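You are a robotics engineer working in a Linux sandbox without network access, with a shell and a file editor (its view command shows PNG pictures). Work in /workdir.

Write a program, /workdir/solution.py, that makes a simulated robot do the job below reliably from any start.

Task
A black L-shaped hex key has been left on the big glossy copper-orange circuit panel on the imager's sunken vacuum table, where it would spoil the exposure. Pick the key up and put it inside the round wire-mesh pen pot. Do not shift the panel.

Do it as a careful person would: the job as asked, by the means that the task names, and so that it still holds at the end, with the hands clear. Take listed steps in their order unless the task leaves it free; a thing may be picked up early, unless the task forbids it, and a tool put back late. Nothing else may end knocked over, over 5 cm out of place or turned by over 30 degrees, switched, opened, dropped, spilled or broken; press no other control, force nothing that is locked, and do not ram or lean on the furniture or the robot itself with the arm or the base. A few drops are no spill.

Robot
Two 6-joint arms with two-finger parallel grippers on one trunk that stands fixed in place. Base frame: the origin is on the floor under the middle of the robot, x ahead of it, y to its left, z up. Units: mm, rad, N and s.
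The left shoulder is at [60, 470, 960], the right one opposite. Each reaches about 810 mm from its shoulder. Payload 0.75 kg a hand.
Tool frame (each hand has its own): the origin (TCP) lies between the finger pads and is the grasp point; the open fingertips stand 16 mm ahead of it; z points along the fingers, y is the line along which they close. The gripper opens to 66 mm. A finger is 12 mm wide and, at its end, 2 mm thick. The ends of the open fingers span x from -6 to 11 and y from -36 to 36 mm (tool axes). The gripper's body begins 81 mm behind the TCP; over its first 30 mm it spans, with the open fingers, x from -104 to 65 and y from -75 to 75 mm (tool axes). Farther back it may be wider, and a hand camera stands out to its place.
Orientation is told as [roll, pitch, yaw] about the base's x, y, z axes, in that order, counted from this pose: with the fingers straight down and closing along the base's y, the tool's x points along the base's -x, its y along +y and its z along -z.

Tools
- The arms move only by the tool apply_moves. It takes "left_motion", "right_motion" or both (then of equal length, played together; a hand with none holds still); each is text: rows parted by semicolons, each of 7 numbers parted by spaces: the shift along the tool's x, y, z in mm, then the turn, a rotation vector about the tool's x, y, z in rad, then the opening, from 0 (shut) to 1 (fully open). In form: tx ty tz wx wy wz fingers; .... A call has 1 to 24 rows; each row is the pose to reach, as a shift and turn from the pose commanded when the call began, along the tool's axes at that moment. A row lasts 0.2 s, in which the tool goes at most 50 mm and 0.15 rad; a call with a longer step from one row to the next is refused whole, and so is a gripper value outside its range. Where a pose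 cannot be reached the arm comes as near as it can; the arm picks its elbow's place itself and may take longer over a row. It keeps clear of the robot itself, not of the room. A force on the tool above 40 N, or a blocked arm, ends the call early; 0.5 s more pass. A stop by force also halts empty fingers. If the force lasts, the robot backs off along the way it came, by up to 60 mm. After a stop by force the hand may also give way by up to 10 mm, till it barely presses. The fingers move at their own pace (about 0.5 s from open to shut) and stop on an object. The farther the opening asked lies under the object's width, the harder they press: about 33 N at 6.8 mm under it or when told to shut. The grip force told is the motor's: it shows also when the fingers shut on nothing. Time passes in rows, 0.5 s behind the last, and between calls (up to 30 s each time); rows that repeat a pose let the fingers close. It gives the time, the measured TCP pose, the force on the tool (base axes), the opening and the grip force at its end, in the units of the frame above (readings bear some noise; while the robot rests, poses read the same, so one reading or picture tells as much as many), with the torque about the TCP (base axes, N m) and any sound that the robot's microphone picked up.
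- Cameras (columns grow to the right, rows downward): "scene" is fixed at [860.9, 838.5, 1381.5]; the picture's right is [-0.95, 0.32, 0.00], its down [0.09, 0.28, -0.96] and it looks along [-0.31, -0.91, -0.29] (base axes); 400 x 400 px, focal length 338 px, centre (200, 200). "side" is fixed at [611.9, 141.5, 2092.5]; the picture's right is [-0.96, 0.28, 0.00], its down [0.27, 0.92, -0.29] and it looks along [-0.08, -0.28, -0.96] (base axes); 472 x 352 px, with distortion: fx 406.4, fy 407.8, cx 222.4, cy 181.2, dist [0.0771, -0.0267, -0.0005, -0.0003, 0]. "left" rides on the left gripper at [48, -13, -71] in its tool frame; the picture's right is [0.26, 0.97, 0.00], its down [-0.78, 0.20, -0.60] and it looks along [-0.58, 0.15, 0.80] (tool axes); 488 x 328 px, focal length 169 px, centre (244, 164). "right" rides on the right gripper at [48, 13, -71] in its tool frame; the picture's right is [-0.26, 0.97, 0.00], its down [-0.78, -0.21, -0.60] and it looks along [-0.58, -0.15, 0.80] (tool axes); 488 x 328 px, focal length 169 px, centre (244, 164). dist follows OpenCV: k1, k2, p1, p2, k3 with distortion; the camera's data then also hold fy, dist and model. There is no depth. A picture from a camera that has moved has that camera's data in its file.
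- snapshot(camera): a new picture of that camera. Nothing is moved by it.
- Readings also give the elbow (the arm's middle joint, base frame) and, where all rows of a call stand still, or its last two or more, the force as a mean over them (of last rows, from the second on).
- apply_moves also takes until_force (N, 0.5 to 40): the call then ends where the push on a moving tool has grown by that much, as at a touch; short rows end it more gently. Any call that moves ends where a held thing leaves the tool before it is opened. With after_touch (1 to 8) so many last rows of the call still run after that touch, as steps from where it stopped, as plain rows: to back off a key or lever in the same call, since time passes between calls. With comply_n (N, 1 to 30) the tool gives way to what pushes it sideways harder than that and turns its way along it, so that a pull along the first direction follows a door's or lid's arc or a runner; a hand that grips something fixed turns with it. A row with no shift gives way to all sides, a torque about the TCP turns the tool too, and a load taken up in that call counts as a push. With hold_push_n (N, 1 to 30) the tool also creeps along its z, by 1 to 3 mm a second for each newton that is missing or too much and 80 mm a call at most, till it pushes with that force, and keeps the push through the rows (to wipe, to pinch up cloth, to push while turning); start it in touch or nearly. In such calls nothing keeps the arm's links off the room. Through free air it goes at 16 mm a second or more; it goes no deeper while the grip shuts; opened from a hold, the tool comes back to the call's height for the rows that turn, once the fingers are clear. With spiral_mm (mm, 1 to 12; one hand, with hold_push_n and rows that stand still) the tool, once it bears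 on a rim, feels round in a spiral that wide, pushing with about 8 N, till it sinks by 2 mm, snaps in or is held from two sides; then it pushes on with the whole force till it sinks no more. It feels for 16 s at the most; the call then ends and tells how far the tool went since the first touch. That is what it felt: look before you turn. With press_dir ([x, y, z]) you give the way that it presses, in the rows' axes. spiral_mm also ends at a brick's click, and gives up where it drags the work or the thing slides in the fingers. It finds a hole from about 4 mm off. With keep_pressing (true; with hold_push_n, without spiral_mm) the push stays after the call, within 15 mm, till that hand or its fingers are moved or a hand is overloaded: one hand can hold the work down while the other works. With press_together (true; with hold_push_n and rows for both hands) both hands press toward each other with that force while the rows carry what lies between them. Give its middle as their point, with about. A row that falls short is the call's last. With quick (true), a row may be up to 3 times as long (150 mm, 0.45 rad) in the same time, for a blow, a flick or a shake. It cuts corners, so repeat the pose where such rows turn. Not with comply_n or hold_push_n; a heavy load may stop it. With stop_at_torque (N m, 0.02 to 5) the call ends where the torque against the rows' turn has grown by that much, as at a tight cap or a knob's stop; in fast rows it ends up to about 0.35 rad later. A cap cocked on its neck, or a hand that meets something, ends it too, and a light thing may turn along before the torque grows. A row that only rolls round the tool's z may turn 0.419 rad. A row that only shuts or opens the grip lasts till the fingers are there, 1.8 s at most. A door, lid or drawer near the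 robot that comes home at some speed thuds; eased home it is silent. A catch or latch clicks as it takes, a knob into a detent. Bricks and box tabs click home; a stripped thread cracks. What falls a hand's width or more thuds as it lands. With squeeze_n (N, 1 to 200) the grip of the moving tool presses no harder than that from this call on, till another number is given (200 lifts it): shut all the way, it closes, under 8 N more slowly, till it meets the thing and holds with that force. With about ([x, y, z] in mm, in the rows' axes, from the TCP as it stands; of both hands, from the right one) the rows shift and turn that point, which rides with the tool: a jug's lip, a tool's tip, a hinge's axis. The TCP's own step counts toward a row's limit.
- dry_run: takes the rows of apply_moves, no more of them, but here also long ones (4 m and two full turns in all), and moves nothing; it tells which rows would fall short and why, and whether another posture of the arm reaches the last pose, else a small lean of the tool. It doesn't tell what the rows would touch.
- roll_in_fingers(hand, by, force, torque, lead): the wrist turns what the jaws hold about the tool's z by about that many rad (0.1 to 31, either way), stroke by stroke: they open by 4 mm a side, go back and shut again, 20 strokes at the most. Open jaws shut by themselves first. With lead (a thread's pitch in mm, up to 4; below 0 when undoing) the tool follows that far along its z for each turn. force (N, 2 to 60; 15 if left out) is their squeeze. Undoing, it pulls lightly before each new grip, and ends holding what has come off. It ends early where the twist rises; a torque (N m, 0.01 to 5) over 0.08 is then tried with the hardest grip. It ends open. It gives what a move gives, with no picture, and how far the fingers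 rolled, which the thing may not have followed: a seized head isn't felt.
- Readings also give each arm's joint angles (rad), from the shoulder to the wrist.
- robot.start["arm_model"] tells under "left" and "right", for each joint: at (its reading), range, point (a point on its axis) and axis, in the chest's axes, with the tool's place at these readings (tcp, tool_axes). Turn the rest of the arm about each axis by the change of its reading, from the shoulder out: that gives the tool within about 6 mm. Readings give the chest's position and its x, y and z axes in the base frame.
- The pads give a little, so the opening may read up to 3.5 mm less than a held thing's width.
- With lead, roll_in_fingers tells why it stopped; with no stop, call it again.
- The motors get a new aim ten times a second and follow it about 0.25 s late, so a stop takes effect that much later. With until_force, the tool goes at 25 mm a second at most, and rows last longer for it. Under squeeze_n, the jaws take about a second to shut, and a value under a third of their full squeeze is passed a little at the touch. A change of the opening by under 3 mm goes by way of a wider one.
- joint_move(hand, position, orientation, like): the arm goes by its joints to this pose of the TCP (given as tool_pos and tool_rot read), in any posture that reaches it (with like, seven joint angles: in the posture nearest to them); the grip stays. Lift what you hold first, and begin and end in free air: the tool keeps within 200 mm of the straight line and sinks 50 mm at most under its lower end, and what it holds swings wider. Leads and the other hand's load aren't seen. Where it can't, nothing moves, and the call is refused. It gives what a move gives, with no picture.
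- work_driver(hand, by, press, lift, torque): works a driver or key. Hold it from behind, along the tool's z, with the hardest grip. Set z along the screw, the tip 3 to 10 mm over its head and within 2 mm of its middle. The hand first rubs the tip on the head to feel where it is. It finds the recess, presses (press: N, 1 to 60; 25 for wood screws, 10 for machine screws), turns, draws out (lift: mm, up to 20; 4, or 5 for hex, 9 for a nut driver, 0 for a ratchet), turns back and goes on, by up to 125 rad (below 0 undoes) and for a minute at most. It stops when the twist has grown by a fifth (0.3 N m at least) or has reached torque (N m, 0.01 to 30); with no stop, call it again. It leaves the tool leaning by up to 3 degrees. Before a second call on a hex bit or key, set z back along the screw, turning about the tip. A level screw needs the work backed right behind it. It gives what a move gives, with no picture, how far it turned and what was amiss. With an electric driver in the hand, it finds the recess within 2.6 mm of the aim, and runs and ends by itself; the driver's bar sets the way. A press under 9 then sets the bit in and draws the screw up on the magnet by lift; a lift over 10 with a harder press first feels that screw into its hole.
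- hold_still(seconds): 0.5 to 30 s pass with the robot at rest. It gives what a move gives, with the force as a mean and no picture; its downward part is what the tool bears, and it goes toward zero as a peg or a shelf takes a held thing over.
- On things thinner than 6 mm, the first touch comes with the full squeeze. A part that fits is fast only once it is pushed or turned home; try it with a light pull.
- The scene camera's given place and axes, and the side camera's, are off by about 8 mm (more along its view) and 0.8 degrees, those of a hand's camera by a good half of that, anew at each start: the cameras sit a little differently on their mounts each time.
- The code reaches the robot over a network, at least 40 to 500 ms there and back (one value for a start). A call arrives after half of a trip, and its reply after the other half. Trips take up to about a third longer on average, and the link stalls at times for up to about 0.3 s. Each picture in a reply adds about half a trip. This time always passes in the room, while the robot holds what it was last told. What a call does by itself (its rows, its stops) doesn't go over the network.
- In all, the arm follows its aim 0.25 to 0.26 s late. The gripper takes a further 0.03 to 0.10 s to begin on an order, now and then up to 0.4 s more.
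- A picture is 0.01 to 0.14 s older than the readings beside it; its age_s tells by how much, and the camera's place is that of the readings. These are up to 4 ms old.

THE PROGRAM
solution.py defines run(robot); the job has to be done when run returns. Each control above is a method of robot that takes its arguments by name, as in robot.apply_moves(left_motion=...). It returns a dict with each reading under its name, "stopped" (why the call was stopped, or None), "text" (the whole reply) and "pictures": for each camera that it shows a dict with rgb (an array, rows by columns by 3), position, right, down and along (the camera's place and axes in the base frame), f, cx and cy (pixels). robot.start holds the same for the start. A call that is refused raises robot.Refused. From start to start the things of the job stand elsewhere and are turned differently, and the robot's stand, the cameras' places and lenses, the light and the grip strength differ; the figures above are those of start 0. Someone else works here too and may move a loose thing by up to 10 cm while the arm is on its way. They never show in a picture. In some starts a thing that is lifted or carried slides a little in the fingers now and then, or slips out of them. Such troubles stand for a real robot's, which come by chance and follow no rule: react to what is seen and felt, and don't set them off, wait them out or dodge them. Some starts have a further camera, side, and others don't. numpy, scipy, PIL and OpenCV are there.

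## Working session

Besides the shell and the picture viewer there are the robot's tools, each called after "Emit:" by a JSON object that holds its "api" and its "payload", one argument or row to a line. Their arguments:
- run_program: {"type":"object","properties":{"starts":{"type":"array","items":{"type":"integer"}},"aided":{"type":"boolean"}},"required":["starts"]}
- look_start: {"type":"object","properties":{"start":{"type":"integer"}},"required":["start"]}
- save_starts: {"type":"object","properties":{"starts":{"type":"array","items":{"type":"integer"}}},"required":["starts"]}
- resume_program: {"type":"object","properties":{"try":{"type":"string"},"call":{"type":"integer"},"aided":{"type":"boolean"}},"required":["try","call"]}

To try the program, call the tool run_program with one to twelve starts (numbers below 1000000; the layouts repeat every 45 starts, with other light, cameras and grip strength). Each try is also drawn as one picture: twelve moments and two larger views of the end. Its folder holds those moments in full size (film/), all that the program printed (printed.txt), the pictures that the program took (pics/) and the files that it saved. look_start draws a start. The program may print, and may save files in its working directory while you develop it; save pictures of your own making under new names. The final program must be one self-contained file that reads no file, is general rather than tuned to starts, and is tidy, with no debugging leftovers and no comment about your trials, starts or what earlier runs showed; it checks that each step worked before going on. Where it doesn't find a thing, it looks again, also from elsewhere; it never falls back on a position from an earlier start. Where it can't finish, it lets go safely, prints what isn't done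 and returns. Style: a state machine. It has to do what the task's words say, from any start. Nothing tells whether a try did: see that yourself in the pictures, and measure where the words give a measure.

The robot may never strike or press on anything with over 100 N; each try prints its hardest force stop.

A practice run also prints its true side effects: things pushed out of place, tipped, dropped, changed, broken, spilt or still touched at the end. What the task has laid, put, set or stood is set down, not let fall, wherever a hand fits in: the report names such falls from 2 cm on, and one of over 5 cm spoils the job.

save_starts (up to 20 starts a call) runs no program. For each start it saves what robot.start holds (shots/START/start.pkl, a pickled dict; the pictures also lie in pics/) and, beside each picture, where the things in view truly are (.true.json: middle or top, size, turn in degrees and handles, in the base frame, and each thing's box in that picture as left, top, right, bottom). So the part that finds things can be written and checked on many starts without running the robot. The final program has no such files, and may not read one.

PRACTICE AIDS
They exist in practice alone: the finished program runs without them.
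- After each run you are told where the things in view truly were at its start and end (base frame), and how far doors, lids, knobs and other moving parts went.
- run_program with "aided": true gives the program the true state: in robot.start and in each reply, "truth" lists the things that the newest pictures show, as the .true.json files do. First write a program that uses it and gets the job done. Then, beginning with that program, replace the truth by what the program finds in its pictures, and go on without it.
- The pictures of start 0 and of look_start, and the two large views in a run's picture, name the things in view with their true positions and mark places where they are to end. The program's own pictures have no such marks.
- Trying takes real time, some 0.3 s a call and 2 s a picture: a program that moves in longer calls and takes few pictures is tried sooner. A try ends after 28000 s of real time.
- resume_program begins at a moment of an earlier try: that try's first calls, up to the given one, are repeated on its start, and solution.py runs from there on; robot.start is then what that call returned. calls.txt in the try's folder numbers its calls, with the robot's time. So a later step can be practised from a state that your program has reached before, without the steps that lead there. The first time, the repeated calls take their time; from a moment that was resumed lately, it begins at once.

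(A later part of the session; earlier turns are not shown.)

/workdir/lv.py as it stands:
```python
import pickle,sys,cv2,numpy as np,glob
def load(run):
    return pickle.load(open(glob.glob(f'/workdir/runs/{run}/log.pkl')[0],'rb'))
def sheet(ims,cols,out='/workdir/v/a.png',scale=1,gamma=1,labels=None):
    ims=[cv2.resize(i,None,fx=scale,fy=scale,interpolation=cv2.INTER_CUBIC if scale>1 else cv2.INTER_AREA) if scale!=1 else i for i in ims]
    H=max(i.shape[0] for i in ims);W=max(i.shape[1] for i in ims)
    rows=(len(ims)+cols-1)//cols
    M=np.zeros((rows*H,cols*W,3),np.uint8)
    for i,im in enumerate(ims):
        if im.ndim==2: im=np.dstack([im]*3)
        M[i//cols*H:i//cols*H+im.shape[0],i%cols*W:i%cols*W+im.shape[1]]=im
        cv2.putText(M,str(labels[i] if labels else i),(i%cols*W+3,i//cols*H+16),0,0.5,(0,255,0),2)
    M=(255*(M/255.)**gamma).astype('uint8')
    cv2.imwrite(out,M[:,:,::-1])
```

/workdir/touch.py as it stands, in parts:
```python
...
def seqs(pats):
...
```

```bash
cd /workdir && cat src/p1_vision.py
```

```text
"""Moves the hex key from the circuit panel into the mesh pen pot.

The key is longer than the pot is wide, and often no single arm reaches both. So one
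hand lifts the key off the panel and lays it on the counter; the hand nearer to the pot
takes it by the end of its long leg, turns it upright and stands it in the pot.

Units are mm, rad, N and s, in the robot's base frame.
"""
from dataclasses import dataclass, replace

import cv2
import numpy as np
from scipy.ndimage import distance_transform_edt
from scipy.optimize import least_squares
from scipy.spatial.transform import Rotation, Slerp

UP = np.array([0.0, 0.0, 1.0])
HANDS = ("left", "right")

# The station and its things. Heights are first guesses that sight and touch correct.
PANEL_Z, COUNTER_Z = 874.0, 900.0
KEY_LONG, KEY_SHORT, KEY_RADIUS = 92.8, 34.8, 3.2      # legs from the bend's middle
POT_RADIUS, POT_HEIGHT, POT_FLOOR = 39.0, 97.0, 3.0
WORKSPACE = (180.0, 900.0, -620.0, 620.0)              # x from, x to, y from, y to
REACHABLE = (220.0, 830.0, -500.0, 530.0)

# The gripper, in tool axes. TIP lies between the fingertips' corners on the camera's side.
TIP = np.array([9.0, 0.0, 16.0])
FULL_WIDTH = 66.0
FINGER = np.array([[9, 0, 16], [-3, 0, 16], [9, 2, 16], [-3, 2, 16],
                   [16, 0, -50], [-11, 0, -50], [16, 36, -50], [-11, 36, -50]], float)
CARRIAGE = np.array([[x, y, z] for x in (-40, 16) for y in (0, 40) for z in (-40, -81)], float)
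BODY = np.array([[x, y, z] for x in (-104, -50, 10, 65) for y in (-75, -25, 25, 75)
                 for z in (-81, -111)]
                + [[x, y, z] for x in (-45, 45) for y in (-45, 45) for z in (-155, -200, -240)], float)


def unit(v):
    return v / np.linalg.norm(v, axis=-1, keepdims=True)


def turn(rotvec):
    return Rotation.from_rotvec(rotvec).as_matrix()


def rotvec(matrix):
    return Rotation.from_matrix(matrix).as_rotvec()


def heading(angle):
    angle = np.asarray(angle, float)
    return np.stack([np.cos(angle), np.sin(angle), np.zeros_like(angle)], -1)


def sample(image, uv):
    """Bilinear values of an image at pixel positions; NaN outside it."""
    flat = np.nan_to_num(uv.reshape(-1, 2), nan=-9.0).clip(-9, 9999).astype(np.float32)
    count = len(flat)
    grid = np.resize(flat, (-(-count // 1000), 1000, 2))
    values = cv2.remap(image, grid, None, cv2.INTER_LINEAR, borderValue=np.nan)
    return values.ravel()[:count].reshape(uv.shape[:-1])


def climb(score, mean, spread, rounds=9, batch=900):
    """Maximises score(parameter rows, blur) by the cross-entropy method, coarse to fine."""
    rng = np.random.default_rng(0)
    cov = spread.T @ spread
    for step in range(rounds):
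        rows = rng.multivariate_normal(mean, cov, batch)
        rows[0] = mean
        values = score(rows, max(0.0, 1.0 - step / (rounds - 3)))
        elite = rows[np.argsort(-values)[:batch // 16]]
        mean, cov = elite.mean(0), 1.2 * np.cov(elite.T) + 0.05 * cov
    return mean


# ---------------------------------------------------------------------------- cameras

class View:
    """A picture with its camera. Pixels that show the hand's own fingers are NaN."""

    def __init__(self, picture):
        self.rgb = picture["rgb"].astype(np.float32)
        self.position = np.array(picture["position"], float)
        axes = np.stack([picture["right"], picture["down"], picture["along"]], 1)
        self.axes = Rotation.from_matrix(axes).as_matrix()
        self.focal = np.array([picture["f"], picture.get("fy", picture["f"])], float)
        self.centre = np.array([picture["cx"], picture["cy"]], float) - 0.5
        self.dist = np.array(picture.get("dist", np.zeros(5)), float)
        self.shade = np.log(cv2.GaussianBlur(self.rgb.sum(2), (0, 0), 0.6) + 20)
        self.red = np.log(cv2.GaussianBlur(self.rgb[..., 0] + 0.1 * self.rgb[..., 1], (0, 0), 0.6) + 20)
        self.edges = np.hypot(cv2.Sobel(self.red, -1, 1, 0), cv2.Sobel(self.red, -1, 0, 1)) / 8
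        self.green = cv2.GaussianBlur(self.rgb[..., 1], (0, 0), 1.0)
        self.grain = cv2.GaussianBlur(abs(self.shade - cv2.medianBlur(self.shade, 5)), (0, 0), 1.2)
        self.hidden = np.zeros(self.shade.shape, bool)

    def project(self, points):
        v = (np.asarray(points, float) - self.position) @ self.axes
        depth = np.where(v[..., 2] > 5, v[..., 2], np.nan)
        x, y = v[..., 0] / depth, v[..., 1] / depth
        if self.dist.any():
            k1, k2, p1, p2, k3 = self.dist
            r2 = np.where(x * x + y * y < 1.5, x * x + y * y, np.nan)
            gain = 1 + r2 * (k1 + r2 * (k2 + r2 * k3))
            x, y = (x * gain + 2 * p1 * x * y + p2 * (r2 + 2 * x * x),
                    y * gain + p1 * (r2 + 2 * y * y) + 2 * p2 * x * y)
        return np.stack([x, y], -1) * self.focal + self.centre

    def rays(self, uv):
        xy = (np.asarray(uv, float) - self.centre) / self.focal
        if self.dist.any():
            xy = cv2.undistortPoints(xy[:, None], np.eye(3), self.dist)[:, 0]
        return unit(np.c_[xy, np.ones(len(xy))]) @ self.axes.T

    def silhouette(self, solid):
        """The pixels that the convex solid with these corners covers."""
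        uv = self.project(solid)
        uv = uv[np.isfinite(uv).all(1)].clip(-9999, 9999).round().astype(np.int32)
        mask = np.zeros(self.shade.shape, np.uint8)
        if len(uv):
            cv2.fillConvexPoly(mask, cv2.convexHull(uv), 1)
        return cv2.dilate(mask, np.ones((5, 5), np.uint8)) > 0

    def hide(self, solid):
        self.hidden |= self.silhouette(solid)
        for image in (self.shade, self.red, self.edges, self.green, self.grain):
            image[self.hidden] = np.nan

    def edge_planes(self):
        """Normals of the planes through the camera and each straight edge, and edge lengths."""
        grey = self.rgb[..., :2].mean(2).astype(np.uint8)
        found = cv2.createLineSegmentDetector(cv2.LSD_REFINE_STD).detect(grey)[0]
        ends = np.zeros((0, 2, 2)) if found is None else found.reshape(-1, 2, 2)
        length = np.linalg.norm(ends[:, 1] - ends[:, 0], axis=1)
        column, row = ends.mean(1).astype(int).T
        keep = (length > 14) & ~self.hidden[row, column]
        if not keep.any():
            return np.zeros((0, 3)), length[keep]
        return unit(np.cross(self.rays(ends[keep, 0]), self.rays(ends[keep, 1]))), length[keep]


def room_yaw(view):
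    """The direction of the room's walls and furniture, within a quarter turn."""
    normals, length = view.edge_planes()
    angles = np.radians(np.arange(-45, 45, 0.25))
    miss = np.minimum(np.abs(heading(angles) @ normals.T),
                      np.abs(heading(angles + np.pi / 2) @ normals.T))
    return angles[(np.minimum(length, 80) * np.exp(-0.5 * (miss / 0.02) ** 2)).sum(1).argmax()]


def tilt_error(view, yaw, doubt):
    """The turn that lines the picture's straight edges up with the room's three axes.

    Wherever the edges leave it open, it is held back by its expected size, doubt.
    """
    normals, length = view.edge_planes()
    room = turn(UP * yaw)
    normals = normals @ room
    noise = np.hypot(0.004, 0.35 / length)
    steps = np.linspace(-2.7, 2.7, 13) * doubt
    grid = np.stack(np.meshgrid(steps, steps, steps), -1).reshape(-1, 3)
    miss = np.abs(turn(grid) @ normals.T).min(1)
    votes = (np.minimum(length, 80) * np.exp(-0.5 * (miss / np.hypot(noise, 0.012)) ** 2)).sum(1)
    error = turn(grid[(votes - 20 * (grid ** 2).sum(1) / doubt ** 2).argmax()])
    for step in range(12):
        turned = normals @ error.T
        axis = np.abs(turned).argmin(1)
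        miss = turned[np.arange(len(turned)), axis]
        slope = np.cross(turned, np.eye(3)[axis])
        scale = np.hypot(noise, 0.012 * 0.6 ** step)
        weight = 1 / (scale * (1 + (miss / scale / 1.5) ** 2)) ** 2
        matrix = (slope.T * weight) @ slope + np.eye(3) / doubt ** 2
        pull = slope.T @ (weight * miss) + rotvec(error) / doubt ** 2
        error = turn(-np.linalg.solve(matrix, pull)) @ error
    return room @ error @ room.T


def mount_from_fingertips(view):
    """The camera's true place in tool axes, from the open fingertips, or None.

    The view's camera has to be given in tool axes.
    """
    tips = np.array([TIP + [0, side * FULL_WIDTH / 2, 0] for side in (-1, 1)])
    steps = np.arange(-26, 26.1, 0.5)
    shifts = np.stack(np.meshgrid(steps, steps), -1)
    seen = []
    for tip, side in zip(tips, (-1, 1)):
        apex = view.project(tip)
        edges = unit(view.project(tip + np.array([[-5, 0, 0], [1, 5 * side, -10]])) - apex)
        fit = 1.0
        for edge, other in (edges, edges[::-1]):
            out = np.array([-edge[1], edge[0]])
            out *= -1.2 * np.sign(out @ other)
            spots = apex + shifts + edge * np.arange(2, 11, 1.5)[:, None, None, None]
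            step = sample(view.shade, spots + out) - sample(view.shade, spots - out)
            fit = fit * np.tanh(step / 0.8).mean(0).clip(0)
        if np.nanmax(fit) < 0.2:
            return None
        seen.append(apex + shifts.reshape(-1, 2)[np.nanargmax(fit)])
    result = least_squares(lambda d: (view.project(tips - d) - seen).ravel(), np.zeros(3))
    if np.abs(result.fun).max() > 1.5 or np.linalg.norm(result.x) > 20:
        return None
    return view.position + result.x


def ground_grid(box, cell, z):
    x, y = np.meshgrid(np.arange(box[0], box[1], cell), np.arange(box[2], box[3], cell),
                       indexing="ij")
    return np.stack([x, y, np.full_like(x, z)], -1)


def box_around(point, reach):
    return (point[0] - reach, point[0] + reach, point[1] - reach, point[1] + reach)


def peaks(score, count, apart):
    """Indices of the highest separate peaks of a map."""
    score = np.nan_to_num(score, nan=-9.0).astype(np.float32)
    top = cv2.dilate(score, np.ones((2 * apart + 1,) * 2, np.uint8))
    spots = np.argwhere((score >= top) & (score > 0))
    return [tuple(spot) for spot in spots[np.argsort(-score[tuple(spots.T)])[:count]]]


# ---------------------------------------------------------------------------- the key

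@dataclass
class Key:
    """A key lying flat: its bend, its long leg's yaw, and the side its short leg is on."""
    bend: np.ndarray
    yaw: float
    side: int
    level: float = COUNTER_Z    # of the surface that it is taken to lie on
    gauged: bool = False        # whether the hand that is to take it has measured that level
    score: float = 0.0

    @property
    def long_way(self):
        return heading(self.yaw)

    @property
    def short_way(self):
        return heading(self.yaw + self.side * np.pi / 2)

    @property
    def middle(self):
        return self.bend + self.long_way * 45 + self.short_way * 10

    def points(self):
        legs = np.vstack([np.linspace(0, KEY_LONG, 6)[:, None] * self.long_way,
                          np.linspace(17, KEY_SHORT, 2)[:, None] * self.short_way])
        return self.bend[..., None, :] + legs


def outline_contrast(view, bend, long_way, short_way, blur):
    """How much darker than its surroundings each part of the key's outline is.

    Takes rows of poses. Gives, for each, a value between -1 and 1 for both sides of each
    half of the long leg, both sides of the short leg, and the three ends (NaN if unseen).
    """
    def contrast(points, way, mode):
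        ray = points - view.position
        pixel = np.linalg.norm(ray, axis=-1, keepdims=True) / view.focal[0]
        ray = unit(ray)
        if mode == "end":
            facing = (way * ray).sum(-1, keepdims=True)
            out, edge = unit(way - facing * ray), KEY_RADIUS * np.abs(facing)
        else:
            out, edge = mode * unit(np.cross(way, ray)), KEY_RADIUS
        gap = pixel * (1.3 + 2.2 * blur)
        inner = edge - gap if mode == "end" else np.maximum(edge - gap, 0)
        step = (sample(view.red, view.project(points + out * (edge + gap)))
                - sample(view.red, view.project(points + out * inner)))
        values = 0.7 * np.tanh(step / 0.08) + 0.3 * np.tanh(step / 0.4)
        seen = np.isfinite(values).sum(1)
        return np.where(seen * 2 >= values.shape[1], np.nansum(values, 1) / seen.clip(1), np.nan)

    def along(way, start, stop, count):
        return bend[:, None] + way[:, None] * np.linspace(start, stop, count)[:, None]

    legs = ((long_way, 8, 48, 7), (long_way, 52, KEY_LONG - 2, 7), (short_way, 9, KEY_SHORT - 2, 6))
    parts = [contrast(along(*leg), leg[0][:, None], side) for leg in legs for side in (-1, 1)]
    for way, length in ((long_way, KEY_LONG), (short_way, KEY_SHORT), (-long_way, KEY_RADIUS)):
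        parts.append(contrast(along(way, length, length, 1), way[:, None], "end"))
    return np.stack(parts, 1)


OUTLINE_WEIGHTS = np.array([1, 1, 1, 1, 1, 1, 0.8, 0.6, 0.6]) / 8.0


def key_score(view, key):
    """One figure for a fit: a key shows all its parts and ends, and lies in plain surroundings."""
    parts = outline_contrast(view, key.bend[None], key.long_way[None], key.short_way[None], 0.0)[0]
    parts = np.nan_to_num(parts, nan=0.2)
    weakest_leg = parts[:6].reshape(3, 2).mean(1).min()
    u, v = np.meshgrid(np.arange(-30, 126, 3.0), np.arange(-30, 66, 3.0))
    away = np.minimum(np.hypot(u - u.clip(0, KEY_LONG), v), np.hypot(u, v - v.clip(0, KEY_SHORT)))
    band = (10 < away) & (away < 28)
    around = key.bend + u[band, None] * key.long_way + v[band, None] * key.short_way
    clutter = np.nan_to_num(np.tanh(sample(view.edges, view.project(around)) / 0.15), nan=0.1).mean()
    return float(0.25 * parts[:6].mean() + 0.25 * weakest_leg + 0.5 * parts[6:].mean() - 1.3 * clutter)


def fit_key(view, guess, shift=5.0, height_doubt=4.0):
    """Refines a lying key's pose, its height too, on its outline in the picture."""
    height_doubt = 1.7 if guess.gauged else height_doubt

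    def score(rows, blur):
        parts = outline_contrast(view, rows[:, :3], heading(rows[:, 3]),
                                 heading(rows[:, 3] + guess.side * np.pi / 2), blur)
        fit = np.nan_to_num(parts, nan=0.1) @ OUTLINE_WEIGHTS
        return fit - 0.004 * ((rows[:, 2] - KEY_RADIUS - guess.level) / height_doubt) ** 2

    ray = guess.middle - view.position
    swing = np.r_[-45 * heading(guess.yaw + np.pi / 2), 1]
    spread = np.array([[shift, 0, 0, 0], [0, shift, 0, 0],
                       np.r_[ray / ray[2], 0] * min(height_doubt, shift), swing * 0.06])
    best = climb(score, np.r_[guess.bend, guess.yaw], spread)
    key = replace(guess, bend=best[:3], yaw=best[3])
    return replace(key, score=key_score(view, key))


def search_key(view, box, counter, count=5):
    """Fits of the most key-like dark shapes that lie within the box, best first."""
    cell = 2.0
    ground = ground_grid(box, cell, 0.0)
    ground[..., 2] = counter.level(ground) + KEY_RADIUS
    uv = view.project(ground)
    red = np.nan_to_num(view.red, nan=0.0)
    pixel = np.linalg.norm(ground - view.position, axis=-1) / view.focal[0]
    dark = np.zeros(pixel.shape, np.float32)
    for size in (35, 21, 13, 7):
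        disc = cv2.getStructuringElement(cv2.MORPH_ELLIPSE, (size, size))
        thin = np.where(view.hidden, np.nan, cv2.morphologyEx(red, cv2.MORPH_BLACKHAT, disc))
        dark = np.where((size == 35) | (13 / pixel < size), np.tanh(sample(thin, uv) / 0.15), dark)
    dark = np.nan_to_num(dark, nan=0.1).astype(np.float32)

    def mean_along(start, stop):
        kernel = np.zeros((61, 61), np.float32)
        a, b = (np.round((p[1::-1] / cell + 30) * 16).astype(int).tolist() for p in (start, stop))
        kernel = cv2.line(kernel.astype(np.uint8), a, b, 255, 1, cv2.LINE_AA, 4).astype(np.float32)
        return kernel / kernel.sum()

    best, pose = np.full(dark.shape, -9.0), np.zeros(dark.shape + (2,))
    for yaw in np.radians(np.arange(0, 360, 6)):
        u, v = heading(yaw), heading(yaw + np.pi / 2)
        bend = -45 * u

        def ridge(start, stop, across):
            flanks = sum(mean_along(start + s * across, stop + s * across) for s in (-12, 12))
            return cv2.filter2D(dark, -1, mean_along(start, stop) - 0.5 * flanks)

        long_leg = np.minimum(ridge(bend, 0 * u, v), ridge(0 * u, 45 * u, v))
        beyond = cv2.filter2D(dark, -1, mean_along(54 * u, 59 * u) + mean_along(-59 * u, -55 * u))
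        for side in (-1, 1):
            short_leg = ridge(bend + side * 10 * v, bend + side * 32 * v, u)
            value = long_leg + 0.5 * short_leg + np.minimum(long_leg, short_leg) - 0.3 * beyond
            better = value > best
            best[better], pose[better] = value[better], (yaw, side)
    keys = []
    for spot in peaks(best * counter.on_station(ground), count, 8):
        (yaw, side), middle = pose[spot], ground[spot]
        key = fit_key(view, Key(middle - 45 * heading(yaw), yaw, int(side), middle[2] - KEY_RADIUS))
        keys.append(replace(key, score=key.score - 0.15 * counter.at_bed_frame(key.points())))
    return sorted(keys, key=lambda key: -key.score)


# ---------------------------------------------------------------------------- the pot

@dataclass
class Pot:
    base: np.ndarray
    score: float = 0.0

    @property
    def middle(self):
        return self.base + UP * POT_HEIGHT / 2

    @property
    def mouth(self):
        return self.base + UP * POT_HEIGHT

    def rings(self):
        ring = POT_RADIUS * heading(np.arange(16) * np.pi / 8)
        return np.vstack([self.base + ring, self.mouth + ring])

    def gap(self, points):
        """The least distance from the pot to each set of points."""
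        x, y, z = np.moveaxis(points - self.mouth, -1, 0)
        return np.sqrt(((np.sqrt(x * x + y * y) - POT_RADIUS).clip(0) ** 2 + z.clip(0) ** 2).min(-1))


def seen_mean(values, share=0.6):
    """Row means over what is in view, diluted where less than this share is."""
    return np.nansum(values, -1) / np.isfinite(values).sum(-1).clip(share * values.shape[-1])


def pot_contrast(view, bases, blur, count, share=0.6):
    """For rows of places: how clearly the rim shows as a ring and the floor as a dark disc."""
    ways = heading(np.arange(count) * 2 * np.pi / count)
    results = []
    for height, radius in ((POT_HEIGHT, POT_RADIUS), (2.0, POT_RADIUS - 0.5)):
        ring = bases[:, None] + UP * height + ways * radius
        uv = view.project(ring)
        tangent = unit(view.project(ring + np.cross(UP, ways)) - uv)
        out = np.stack([-tangent[..., 1], tangent[..., 0]], -1)
        out *= np.sign((out * (view.project(ring + ways) - uv)).sum(-1, keepdims=True))
        wire = 1.8 * view.focal[0] / np.linalg.norm(ring - view.position, axis=-1, keepdims=True)
        out *= wire + 1.3 + 2.0 * blur
        inner, middle, outer = (sample(view.shade, uv + s * out) for s in (-1, 0, 1))
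        step = (inner + outer) / 2 - middle if height > 50 else outer - (inner + middle) / 2
        results.append(seen_mean(np.tanh(step / 0.3), share))
    return np.stack(results, 1)


def pot_score(view, bases, blur=0.0, count=48):
    """For rows of places: a pot shows a rim, a grainy wall and a dusky floor on a paler counter."""
    ways = heading(np.arange(count) * 2 * np.pi / count)
    wall = np.vstack([UP * height + ways * POT_RADIUS for height in (25, 50, 75)])
    grain = sample(view.grain, view.project(bases[:, None] + wall))
    disc = sample(view.green, view.project(bases[:, None] + np.vstack([ways * 14, ways * 28])))
    ray = view.position - bases
    apron = heading(np.arctan2(ray[:, 1], ray[:, 0])[:, None] + np.linspace(-1.6, 1.6, count // 2))
    paler = sample(view.green, view.project(bases[:, None] + 56 * apron)) - seen_mean(disc, 0.01)[:, None]
    return (pot_contrast(view, bases, blur, count) @ [0.4, 0.24]
            + 0.62 * seen_mean(np.tanh(grain / 0.04))
            + 0.36 * seen_mean(np.tanh((paler - 30) / 30))
            + 0.20 * seen_mean(np.tanh((disc - 45) / 20)) - 0.64)


def fit_pot(view, guess, shift=6.0, height_doubt=5.0):
    def score(rows, blur):
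        fit = pot_contrast(view, rows, blur, 60) @ [0.6, 0.4]
        return fit - 0.004 * ((rows[:, 2] - guess.base[2]) / height_doubt) ** 2

    ray = guess.middle - view.position
    spread = np.array([[shift, 0, 0], [0, shift, 0], ray / ray[2] * height_doubt])
    base = climb(score, guess.base, spread, batch=500)
    return Pot(base, float(pot_score(view, base[None])[0]))


def search_pot(view, box, count=3):
    """Fits of the most pot-like shapes that stand on the counter, best first."""
    ground = ground_grid(box, 5.0, COUNTER_Z)
    score = np.array([pot_score(view, row, 0.6, 24) for row in ground])
    return sorted((fit_pot(view, Pot(ground[i])) for i in peaks(score, count, 6)),
                  key=lambda pot: -pot.score)


def key_in_pot(view, pot):
    """The area (square mm) of the pot's floor that something as black as the key covers."""
    floor = ground_grid(box_around(pot.base, POT_RADIUS), 1.0, pot.base[2] + POT_FLOOR)
    floor = floor[np.linalg.norm(floor - pot.base, axis=-1) < POT_RADIUS - 3]
    red = sample(view.red, view.project(floor))
    red = red[np.isfinite(red)]
    return int((red < np.median(red) - 0.35).sum()) if len(red) else 0
```

```bash
cd /workdir && cat touch.py summ2.py; python3 touch.py '012*' | cut -c1-330 | head -70
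```

```text
from lv import *
import glob
from scipy.spatial.transform import Rotation as Ro
np.set_printoptions(precision=1,suppress=True,linewidth=200)
FD=np.diag([-1.,1,-1]);TIP=np.array([9,0,16.])
def pose(r,h): return np.array(r[h+'_tool_pos']),Ro.from_euler('xyz',r[h+'_tool_rot']).as_matrix()@FD
def seqs(pats):
  for p in sorted(x for pat in pats for x in glob.glob('runs/%s/log.pkl'%pat)):
    run=p.split('/')[1]; L=load(run); Z=[]; st=''; aim={h:pose(L[0][2],h) for h in('left','right')}
    for n,a,r in L:
        if n=='apply_moves':
            h=[k for k in a if k.endswith('motion')][0][:-7]; row=np.array(a[h+'_motion'].split(';')[-1].split(),float); P,R=aim[h]
            aim[h]=pose(r,h) if r['stopped'] else (P+R@row[:3],R@Ro.from_rotvec(row[3:6]).as_matrix())
            P,R=pose(r,h); tip=P+R@TIP; at=aim[h][0]+aim[h][1]@TIP
            Z.append((tip[2],tip[2]-at[2],r[h+'_contact_force'][2],at[2]))
        if n=='note' and a[0]=='say':
            if a[1].startswith('STATE'): st=a[1][6:]
            if a[1].startswith('touched'):
                k=len(Z)-2
                while abs(Z[k-1][3]-Z[k][3]-2.5)<0.1: k-=1
                yield run,h,st,np.array(Z[k:-1]),a[1].split(' F')[0][8:]
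if __name__=='__main__':
    free=[]
    for run,h,st,Z,T in seqs(sys.argv[1:]):
        if st=='pinch' and h=='right': print(run[9:],' '.join('%.1f/%.0f/%.0f'%(z-Z[-1,0],l,f) for z,l,f,_ in Z[-8:]),T)
        for a,b in zip(Z[:-1],Z[1:]):
            if b[0]>Z[-1,0]+1.5: free.append((h=='left',st=='stand_in_pot',a[0]-b[0],b[1],b[2]))
    F=np.array(free)
    for hh in(0,1):
        for s in(0,1):
            f=F[(F[:,0]==hh)&(F[:,1]==s)]
            if len(f): print(hh,s,len(f),np.percentile(f[:,2:],[0,5,50,95,100],axis=0).T.tolist().__repr__()[:0],np.percentile(f[:,2:],[0,5,50,95,100],axis=0).T)
from lv import *
import glob,re
for p in sorted(x for pat in sys.argv[1:] for x in glob.glob('runs/%s/log.pkl'%pat)):
    run=p.split('/')[1]; L=load(run); out=[]; st=''; t=0; mv={}; fmax=0
    for n,a,r in L:
        t=r.get('t',t)
        if r.get('stopped'): out.append('STOP(%s)'%r['stopped'][:60])
        for x in r.get('truth') or []:
            if x['name'] in('circuit panel','pen pot'): mv.setdefault(x['name'],[]).append(x['centre'][:2]+[x['yaw']])
        if n=='note' and a[0]=='say':
            s=a[1]
            if s.startswith('STATE'):
                st=s[6:]
                if st in('find_key','find_pot','recover'): out.append(st.upper()[:6]+'@%.0f'%t)
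            elif s.startswith('grasp'): out.append('|'+' '.join(s.split()[1:6])[:1]+''.join(' '+w for w in s.split()[2:6])+' c'+s.split()[-1])
            elif s.startswith('refit'): out.append(re.search(r's(-?\d\.\d+)',s).group(1).replace('0.','.'))
            elif s.startswith('touched'): out.append('T'+re.sub(r' +',',',s[8:s.index(']')+1].replace('[ ','[')))
            elif s.startswith('lifted'): out.append('L'+re.sub(r' +',',',s[7:].replace('[ ','[')))
            elif s.startswith('EXC') or s.startswith('CRASH'): out.append(s[:90] if s[0]=='E' else s)
            elif s.startswith('fit_pot'): out.append('rim'+s.split('rim ')[1].split()[0])
            elif s.startswith('key_in_pot'): out.append('area'+s.split()[1])
            elif s.startswith('search_pot') and 'near' in s: m=re.search(r'\] s(-?\d\.\d+)',s); out.append('P'+(m.group(1) if m else '-'))
    print(run,'%.0fs'%t,' '.join(out),{k[:3]:(np.array(v[-1])-v[0]).tolist() for k,v in mv.items() if v[-1]!=v[0]})
10 15.0/5/6 10.5/3/6 4.3/-0/6 3.7/1/5 2.2/2/5 0.3/3/6 0.0/5/6 [-0.5 -1.5  1.3]
10 15.4/10/7 10.0/7/6 6.0/6/5 3.0/5/5 0.7/6/6 0.4/8/5 0.0/10/5 [-1.  -1.1  6.2]
10 9.4/6/6 7.2/6/6 5.9/7/6 5.1/9/4 3.1/10/4 2.3/11/7 0.2/12/8 0.0/14/13 [ 0.5 -0.8 -1.2]
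11 12.7/5/6 10.3/5/6 7.8/5/6 5.9/6/6 3.5/6/5 0.9/6/7 0.0/7/10 0.0/10/11 [-0.8 -0.2 -0.4]
13 13.4/4/5 10.5/3/5 5.9/1/3 3.3/1/5 3.1/4/5 1.4/4/5 0.1/6/8 0.0/8/9 [0.3 1.4 2.6]
14 11.2/5/6 5.5/2/4 1.2/0/5 0.4/2/6 0.0/4/5 [0.5 1.1 5.7]
14 12.6/2/6 7.5/-0/5 5.6/0/5 4.1/1/5 3.6/3/5 1.8/4/5 0.3/5/7 0.0/7/10 [ 1.9  1.4 -0.7]
15 13.1/2/6 9.0/1/5 6.9/1/4 5.2/2/4 3.4/3/5 1.2/3/5 0.3/4/6 0.0/7/7 [1.2 1.8 1. ]
16 7.8/2/6 0.4/-3/5 0.5/-1/5 -0.0/1/11 -0.0/4/10 0.0/7/10 [3.3 1.1 6.1]
17 10.0/0/2 7.8/1/5 6.7/2/6 2.9/1/7 1.9/2/6 0.8/4/7 0.0/5/9 0.0/8/14 [ 2.1 -0.3 -7.2]
17 12.6/4/7 6.2/-0/7 2.0/-2/6 0.3/-1/5 0.1/1/8 0.0/4/11 0.0/6/13 [ 2.9 -0.   3.1]
17 8.2/-1/6 3.5/-3/6 1.3/-3/7 0.8/-1/6 -0.1/1/15 -0.1/3/16 0.0/6/18 [2.3 1.7 3.1]
18 8.4/-3/5 6.0/-2/3 4.2/-2/6 0.1/-3/5 0.1/-1/7 -0.1/1/13 0.0/4/15 [0.9 0.6 1. ]
19 6.1/1/5 1.8/-1/6 0.5/0/6 0.0/2/4 0.0/5/5 [ 0.6 -0.5  6.9]
20 10.5/2/6 4.6/-1/5 1.4/-2/5 0.1/-1/5 0.1/2/8 0.0/4/10 [1.7 0.4 3.7]
0 0 108  [[ 0.2  0.7  2.5  5.6  8. ]
 [-2.9 -1.8  3.3  9.2 11.2]
 [ 2.5  4.4  5.8  7.1 14.3]]
1 0 53  [[ 0.4  0.6  2.6  4.6  6.4]
 [-3.  -1.8  5.9 12.1 12.3]
 [ 3.8  4.7  5.7  6.4  6.8]]
1 1 31  [[ 0.5  0.7  2.1  5.4  6. ]
 [-1.9 -0.6  2.9 10.  10.6]
 [ 4.4  5.   6.4 11.1 11.8]]
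```

```bash
cd /workdir && cat > t2.py <<'E'
from touch import *
for run,h,st,Z,T in seqs(sys.argv[1:]):
    print(run[:3],run[9:],h[0],st[:5],' '.join('%.1f/%.0f/%.1f'%(z-Z[-1,0],l,f) for z,l,f,_ in Z[-9:]),T)
E
python3 t2.py '010*' '012*' | grep -v ' r pinch' | cut -c1-200
```

```text
010 2 r lay_d 15.7/6/6.7 13.1/6/6.1 10.5/6/6.3 8.1/6/6.4 5.5/6/5.5 2.8/6/5.4 1.4/7/6.4 -0.0/8/7.8 0.0/11/9.3 [ 0.1  0.5 -2.7]
010 2 r lay_d 11.8/5/5.3 9.3/5/5.2 7.1/6/5.8 5.1/6/6.7 1.7/5/4.6 0.3/6/5.9 0.0/9/9.5 [0.  0.8 0.5]
010 2 l pinch 11.6/8/6.5 7.9/7/5.7 3.0/4/4.7 1.6/6/5.9 1.1/7/4.7 0.2/9/6.9 0.0/11/10.7 [ 1.1 -0.5  3.5]
010 2 l stand 7.4/7/6.7 5.1/7/6.6 2.2/7/5.7 0.8/8/6.0 0.4/10/7.8 0.0/12/11.1 [-0.3 -0.1  6.4]
010 3 r lay_d 6.7/-1/7.0 4.1/-1/6.1 1.2/-1/6.3 -0.0/0/7.1 -0.1/3/8.1 0.0/5/11.9 [ 1.3  1.6 -0.2]
010 3 l pinch 11.5/9/7.4 7.7/7/6.0 6.5/9/6.3 3.9/8/6.2 1.6/9/7.1 0.1/10/7.1 0.0/12/10.0 [-0.7 -0.1  4.2]
010 3 l stand 12.4/2/5.9 11.3/4/5.3 11.0/6/5.8 8.8/6/5.2 7.8/8/6.6 5.4/8/6.6 2.4/7/6.5 0.6/8/5.2 0.0/10/8.0 [-0.4 -0.1 -5.8]
010 4 r lay_d 4.7/1/5.3 2.0/0/2.9 1.4/2/5.5 1.3/5/7.3 0.1/6/11.1 0.0/8/16.8 [0.9 1.5 3. ]
010 4 l pinch 12.5/8/6.1 9.4/8/5.9 7.6/9/6.3 4.5/8/5.5 2.3/8/5.0 -0.0/8/8.0 0.0/11/8.5 [-0.1 -0.2  2.8]
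010 4 l stand 8.5/5/5.3 5.1/4/5.4 3.1/5/5.6 0.2/4/5.5 0.0/6/6.6 [-0.   0.4  3.6]
010 5 r lay_d 10.5/7/7.1 8.2/7/7.2 5.5/7/6.2 3.6/8/6.7 0.8/7/7.2 0.1/9/9.6 0.0/11/14.8 [-0.5 -0.4  3.5]
010 5 l pinch 0.7/-3/4.7 0.1/-1/7.7 -0.1/1/10.3 -0.0/4/10.3 0.0/6/11.7 [-0.  -1.9  3.6]
010 5 l stand 17.6/2/7.1 14.8/2/7.0 12.3/2/6.9 8.1/-0/5.5 7.2/2/5.6 4.6/1/6.4 2.4/2/7.0 0.2/2/8.3 0.0/4/12.0 [ 1.4 -0.9 -8.6]
010 6 r lay_d 9.2/8/6.2 6.5/7/5.8 3.2/7/4.2 1.1/7/7.4 0.0/9/11.3 0.0/11/14.2 [-0.5  0.7  5.4]
010 6 l pinch 15.0/9/5.7 12.0/8/6.0 9.9/9/5.9 7.0/8/6.3 4.9/9/6.3 2.3/9/6.6 -0.0/9/6.8 0.0/11/10.2 [-1.5 -0.2  0.9]
010 6 l pinch 14.4/9/6.1 9.2/6/5.5 8.0/7/5.1 5.2/7/5.0 4.6/9/7.0 1.6/8/5.1 0.2/10/5.2 0.0/12/8.9 [-0.8 -0.   1.4]
010 6 l stand 0.4/9/10.2 0.0/11/11.8 [ 1.9  3.3 14.6]
010 7 r lay_d 13.5/6/5.9 11.3/7/5.7 8.8/7/6.1 5.8/6/6.1 3.3/6/6.1 1.0/6/6.1 0.2/8/8.5 0.0/10/9.7 [ 0.1  0.5 -0.3]
010 7 l pinch 2.7/-1/5.6 0.1/-1/6.3 -0.0/1/11.1 -0.0/4/11.3 0.0/6/12.2 [ 0.6 -1.2  3.1]
010 7 l stand 8.5/-2/6.0 4.4/-3/6.5 3.4/-2/4.7 1.5/-1/6.3 0.1/-0/10.0 0.1/2/11.5 0.0/5/13.9 [ 0.4 -3.2 -3.6]
010 8 r lay_d 5.7/6/6.8 3.1/6/5.6 1.6/7/6.3 0.3/8/5.9 0.0/10/10.5 [ 0.2 -0.7  7.2]
010 8 l pinch 11.0/8/5.4 5.7/5/5.6 2.1/4/4.6 1.2/5/4.4 0.1/7/4.3 0.0/9/7.9 [-0.6 -0.6  3.8]
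010 8 l stand 14.9/6/5.2 11.7/5/5.8 9.9/6/5.1 7.6/6/6.2 4.5/6/6.7 2.2/6/5.5 0.1/6/6.5 0.0/9/7.3 [ 0.1  0.5 -2.1]
010 9 r lay_d 6.8/2/6.5 4.9/2/4.9 2.6/2/5.9 0.7/3/6.6 0.0/5/8.3 [ 0.8 -0.1  1.9]
010 9 l pinch 12.2/8/6.5 9.3/8/6.6 5.5/6/4.9 4.4/8/6.7 3.1/9/6.8 0.5/9/6.6 0.0/11/8.2 [-0.3  0.4  2.5]
010 9 l stand 7.3/6/6.9 4.6/6/6.9 0.9/5/7.0 0.7/7/8.4 0.2/9/10.8 0.0/11/12.2 [0.4 2.6 5.3]
012 10 r lay_d 18.5/10/6.1 15.9/10/6.4 12.4/9/6.5 9.9/9/6.6 7.7/9/5.8 5.0/9/5.7 1.7/8/5.3 0.2/9/7.4 0.0/12/10.8 [ 0.1 -0.   1.3]
012 10 l pinch 15.9/7/5.4 11.0/5/5.1 7.1/4/5.9 6.4/5/5.8 5.5/7/5.3 1.2/5/5.5 0.1/7/6.6 0.0/9/8.0 [-0.8 -1.2  3.5]
012 10 l stand 14.0/4/6.8 11.0/3/6.4 5.3/0/7.0 4.7/2/6.2 3.1/3/7.2 1.9/4/7.0 0.4/5/10.1 0.0/7/11.3 [ 1.3 -0.1  1.9]
012 11 r lay_d 13.5/6/6.1 11.7/7/6.6 8.8/6/6.2 7.2/7/6.3 4.0/6/6.4 1.6/7/6.6 0.5/8/9.1 -0.3/10/14.3 0.0/12/16.8 [ 0.1 -1.1 -0.6]
012 11 l pinch 6.9/-1/5.5 2.8/-3/5.5 1.3/-2/5.5 -0.1/-1/6.3 -0.1/2/7.5 0.0/5/11.1 [ 0.4 -2.2  4. ]
012 11 l stand 12.5/4/5.7 9.3/3/6.3 7.6/4/5.6 4.8/3/5.3 3.2/4/7.0 2.4/6/8.6 1.6/8/11.8 0.3/9/14.2 0.0/11/15.0 [1.2 3.6 0. ]
012 13 r lay_d 16.0/7/6.3 13.6/7/4.7 11.1/7/5.1 8.7/7/5.5 6.1/7/6.0 3.6/7/5.6 1.0/7/5.9 0.1/8/8.1 0.0/11/10.2 [-1.3  0.1  2.7]
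012 13 l pinch 14.6/6/5.3 8.2/2/4.7 4.7/1/3.9 0.2/-1/4.5 0.2/2/4.2 0.0/4/5.7 [-1.9 -0.8  3.8]
012 13 l stand 13.4/6/6.8 8.4/3/6.2 2.4/-0/5.7 1.0/1/5.4 0.8/3/5.9 0.0/5/10.0 0.0/7/11.5 [ 1.5 -0.4  4.3]
012 14 r lay_d 19.9/7/7.9 16.9/6/6.4 14.6/7/7.1 11.3/6/6.5 9.0/6/6.6 6.6/6/6.3 3.0/5/5.6 0.7/5/6.3 0.0/7/8.7 [-0.   0.2 -3.6]
012 14 l pinch 9.9/-0/6.2 6.2/-1/6.6 2.0/-3/5.5 1.3/-1/5.4 -0.0/0/8.4 0.0/3/7.7 0.0/5/8.6 [ 0.6 -1.   1.9]
012 14 l stand 8.4/1/6.1 6.8/2/4.4 4.7/2/6.7 2.6/3/7.0 0.1/3/6.3 0.0/5/9.4 [ 1.  -0.7  4.6]
012 15 r lay_d 17.1/3/6.5 14.4/3/5.7 11.6/3/5.7 9.2/3/5.4 6.7/3/5.2 4.3/3/5.9 1.9/3/5.9 -0.0/4/6.3 0.0/6/8.7 [ 0.3  0.1 -6.8]
012 15 l pinch 15.0/6/5.8 13.0/6/6.0 10.7/6/5.5 8.6/7/6.0 6.0/7/6.2 3.6/7/5.6 1.0/7/5.8 -0.0/8/7.2 0.0/11/9.4 [-0.  -0.3  0.3]
012 15 l pinch 12.1/2/6.8 8.9/1/4.9 6.8/2/5.8 4.6/2/6.5 2.5/2/5.8 0.1/3/6.3 0.0/5/7.7 [ 0.3 -1.1  1.9]
012 15 l pinch 17.1/12/5.8 14.2/12/4.8 12.1/12/6.8 9.3/12/5.1 7.1/12/5.9 4.2/12/4.9 1.4/12/5.2 0.1/13/7.3 0.0/15/8.2 [-1.1  1.7  2.1]
012 15 l stand 12.0/10/6.0 9.4/10/6.6 6.3/10/6.4 4.7/11/5.7 1.5/10/5.4 0.0/11/8.0 0.0/13/9.1 [-1.4  0.1 10.4]
012 16 r lay_d 15.5/3/6.8 12.7/3/6.4 10.3/3/6.5 7.8/3/6.2 6.1/4/6.4 4.0/4/5.9 1.4/4/8.1 0.1/5/8.6 0.0/8/9.8 [ 0.9  1.7 -0.1]
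012 16 l pinch 19.3/9/4.6 15.2/8/6.2 13.4/9/5.4 11.1/9/6.3 8.6/9/5.0 5.6/8/6.0 2.2/7/4.7 0.3/8/5.9 0.0/10/8.5 [ 0.8 -0.1  2.1]
012 16 l stand 2.1/-3/4.1 0.6/-2/7.5 0.3/1/9.2 0.1/3/9.8 0.0/5/10.3 -0.0/8/12.9 0.0/10/11.0 [-2.1 -0.7  7.5]
012 17 r lay_d 9.6/4/6.1 6.8/3/7.1 4.6/4/7.2 1.9/3/7.3 0.3/4/7.1 0.0/6/10.8 [0.7 0.2 5.9]
012 17 l pinch 15.3/5/5.2 9.5/2/5.9 9.0/4/4.8 8.0/5/6.3 5.4/5/5.4 2.9/5/5.8 0.5/5/5.7 0.0/7/6.4 [-0.2  0.   1.7]
012 17 r lay_d 12.3/-1/5.6 8.2/-2/6.0 6.9/-1/6.0 4.6/-1/6.1 2.5/-0/6.1 0.2/-0/7.9 -0.1/2/12.1 0.0/5/13.8 [ 0.5  1.5 -0.8]
012 17 l pinch 9.7/-0/4.6 7.0/-0/3.8 6.5/2/5.0 6.1/4/4.7 4.2/4/5.8 2.3/5/5.4 0.1/5/8.1 0.0/8/7.5 [ 0.3 -0.2  2.1]
012 17 l stand 12.2/-3/7.7 10.8/-2/9.6 9.4/-1/10.6 8.9/1/11.7 5.4/0/9.5 2.5/-0/7.9 1.4/1/9.5 0.6/3/10.8 0.0/5/11.3 [ 2.5  2.6 -3.3]
012 18 r lay_d 10.4/-1/5.8 8.4/-1/6.1 5.4/-1/5.2 2.6/-1/6.6 2.1/1/10.9 1.9/3/14.3 1.0/4/15.9 0.1/6/16.3 0.0/8/16.5 [1.6 0.9 0.4]
012 18 l pinch 6.1/-1/6.1 2.6/-2/5.2 -0.1/-3/11.4 -0.0/-0/11.3 -0.0/2/13.0 0.0/5/13.3 [ 0.8 -2.   4.4]
012 18 l stand 0.8/-4/7.2 0.3/-2/9.5 0.1/0/11.2 0.2/3/11.5 0.0/5/11.5 [-0.7 -1.3  6.8]
012 19 r lay_d 14.5/3/5.7 11.7/3/6.7 8.9/2/5.8 6.5/2/6.1 4.1/3/5.4 1.6/3/5.5 0.1/4/6.8 0.0/6/8.7 [0.8 1.3 0.4]
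012 19 l pinch 15.1/8/6.1 10.7/6/5.2 9.8/7/5.8 5.9/6/5.5 4.8/7/5.4 2.0/7/5.9 -0.0/8/6.3 0.0/10/8.8 [-0.2 -1.2  4.5]
012 19 l stand 9.4/3/5.9 7.6/3/4.9 6.8/5/6.3 3.8/4/5.7 1.4/5/5.6 0.1/6/7.4 0.0/8/10.7 [-0.4  0.1  5.1]
012 20 l pinch 14.4/7/6.1 10.5/6/6.2 7.3/5/5.4 6.8/7/5.9 4.2/7/5.7 2.5/8/5.8 0.1/8/5.3 0.0/10/10.0 [-0.1 -0.2  5.1]
012 20 l stand 13.5/4/6.0 9.6/3/6.6 5.9/1/5.3 3.1/1/5.1 1.2/2/5.9 0.7/4/6.7 0.0/6/10.0 [1.1 0.3 2.4]
```

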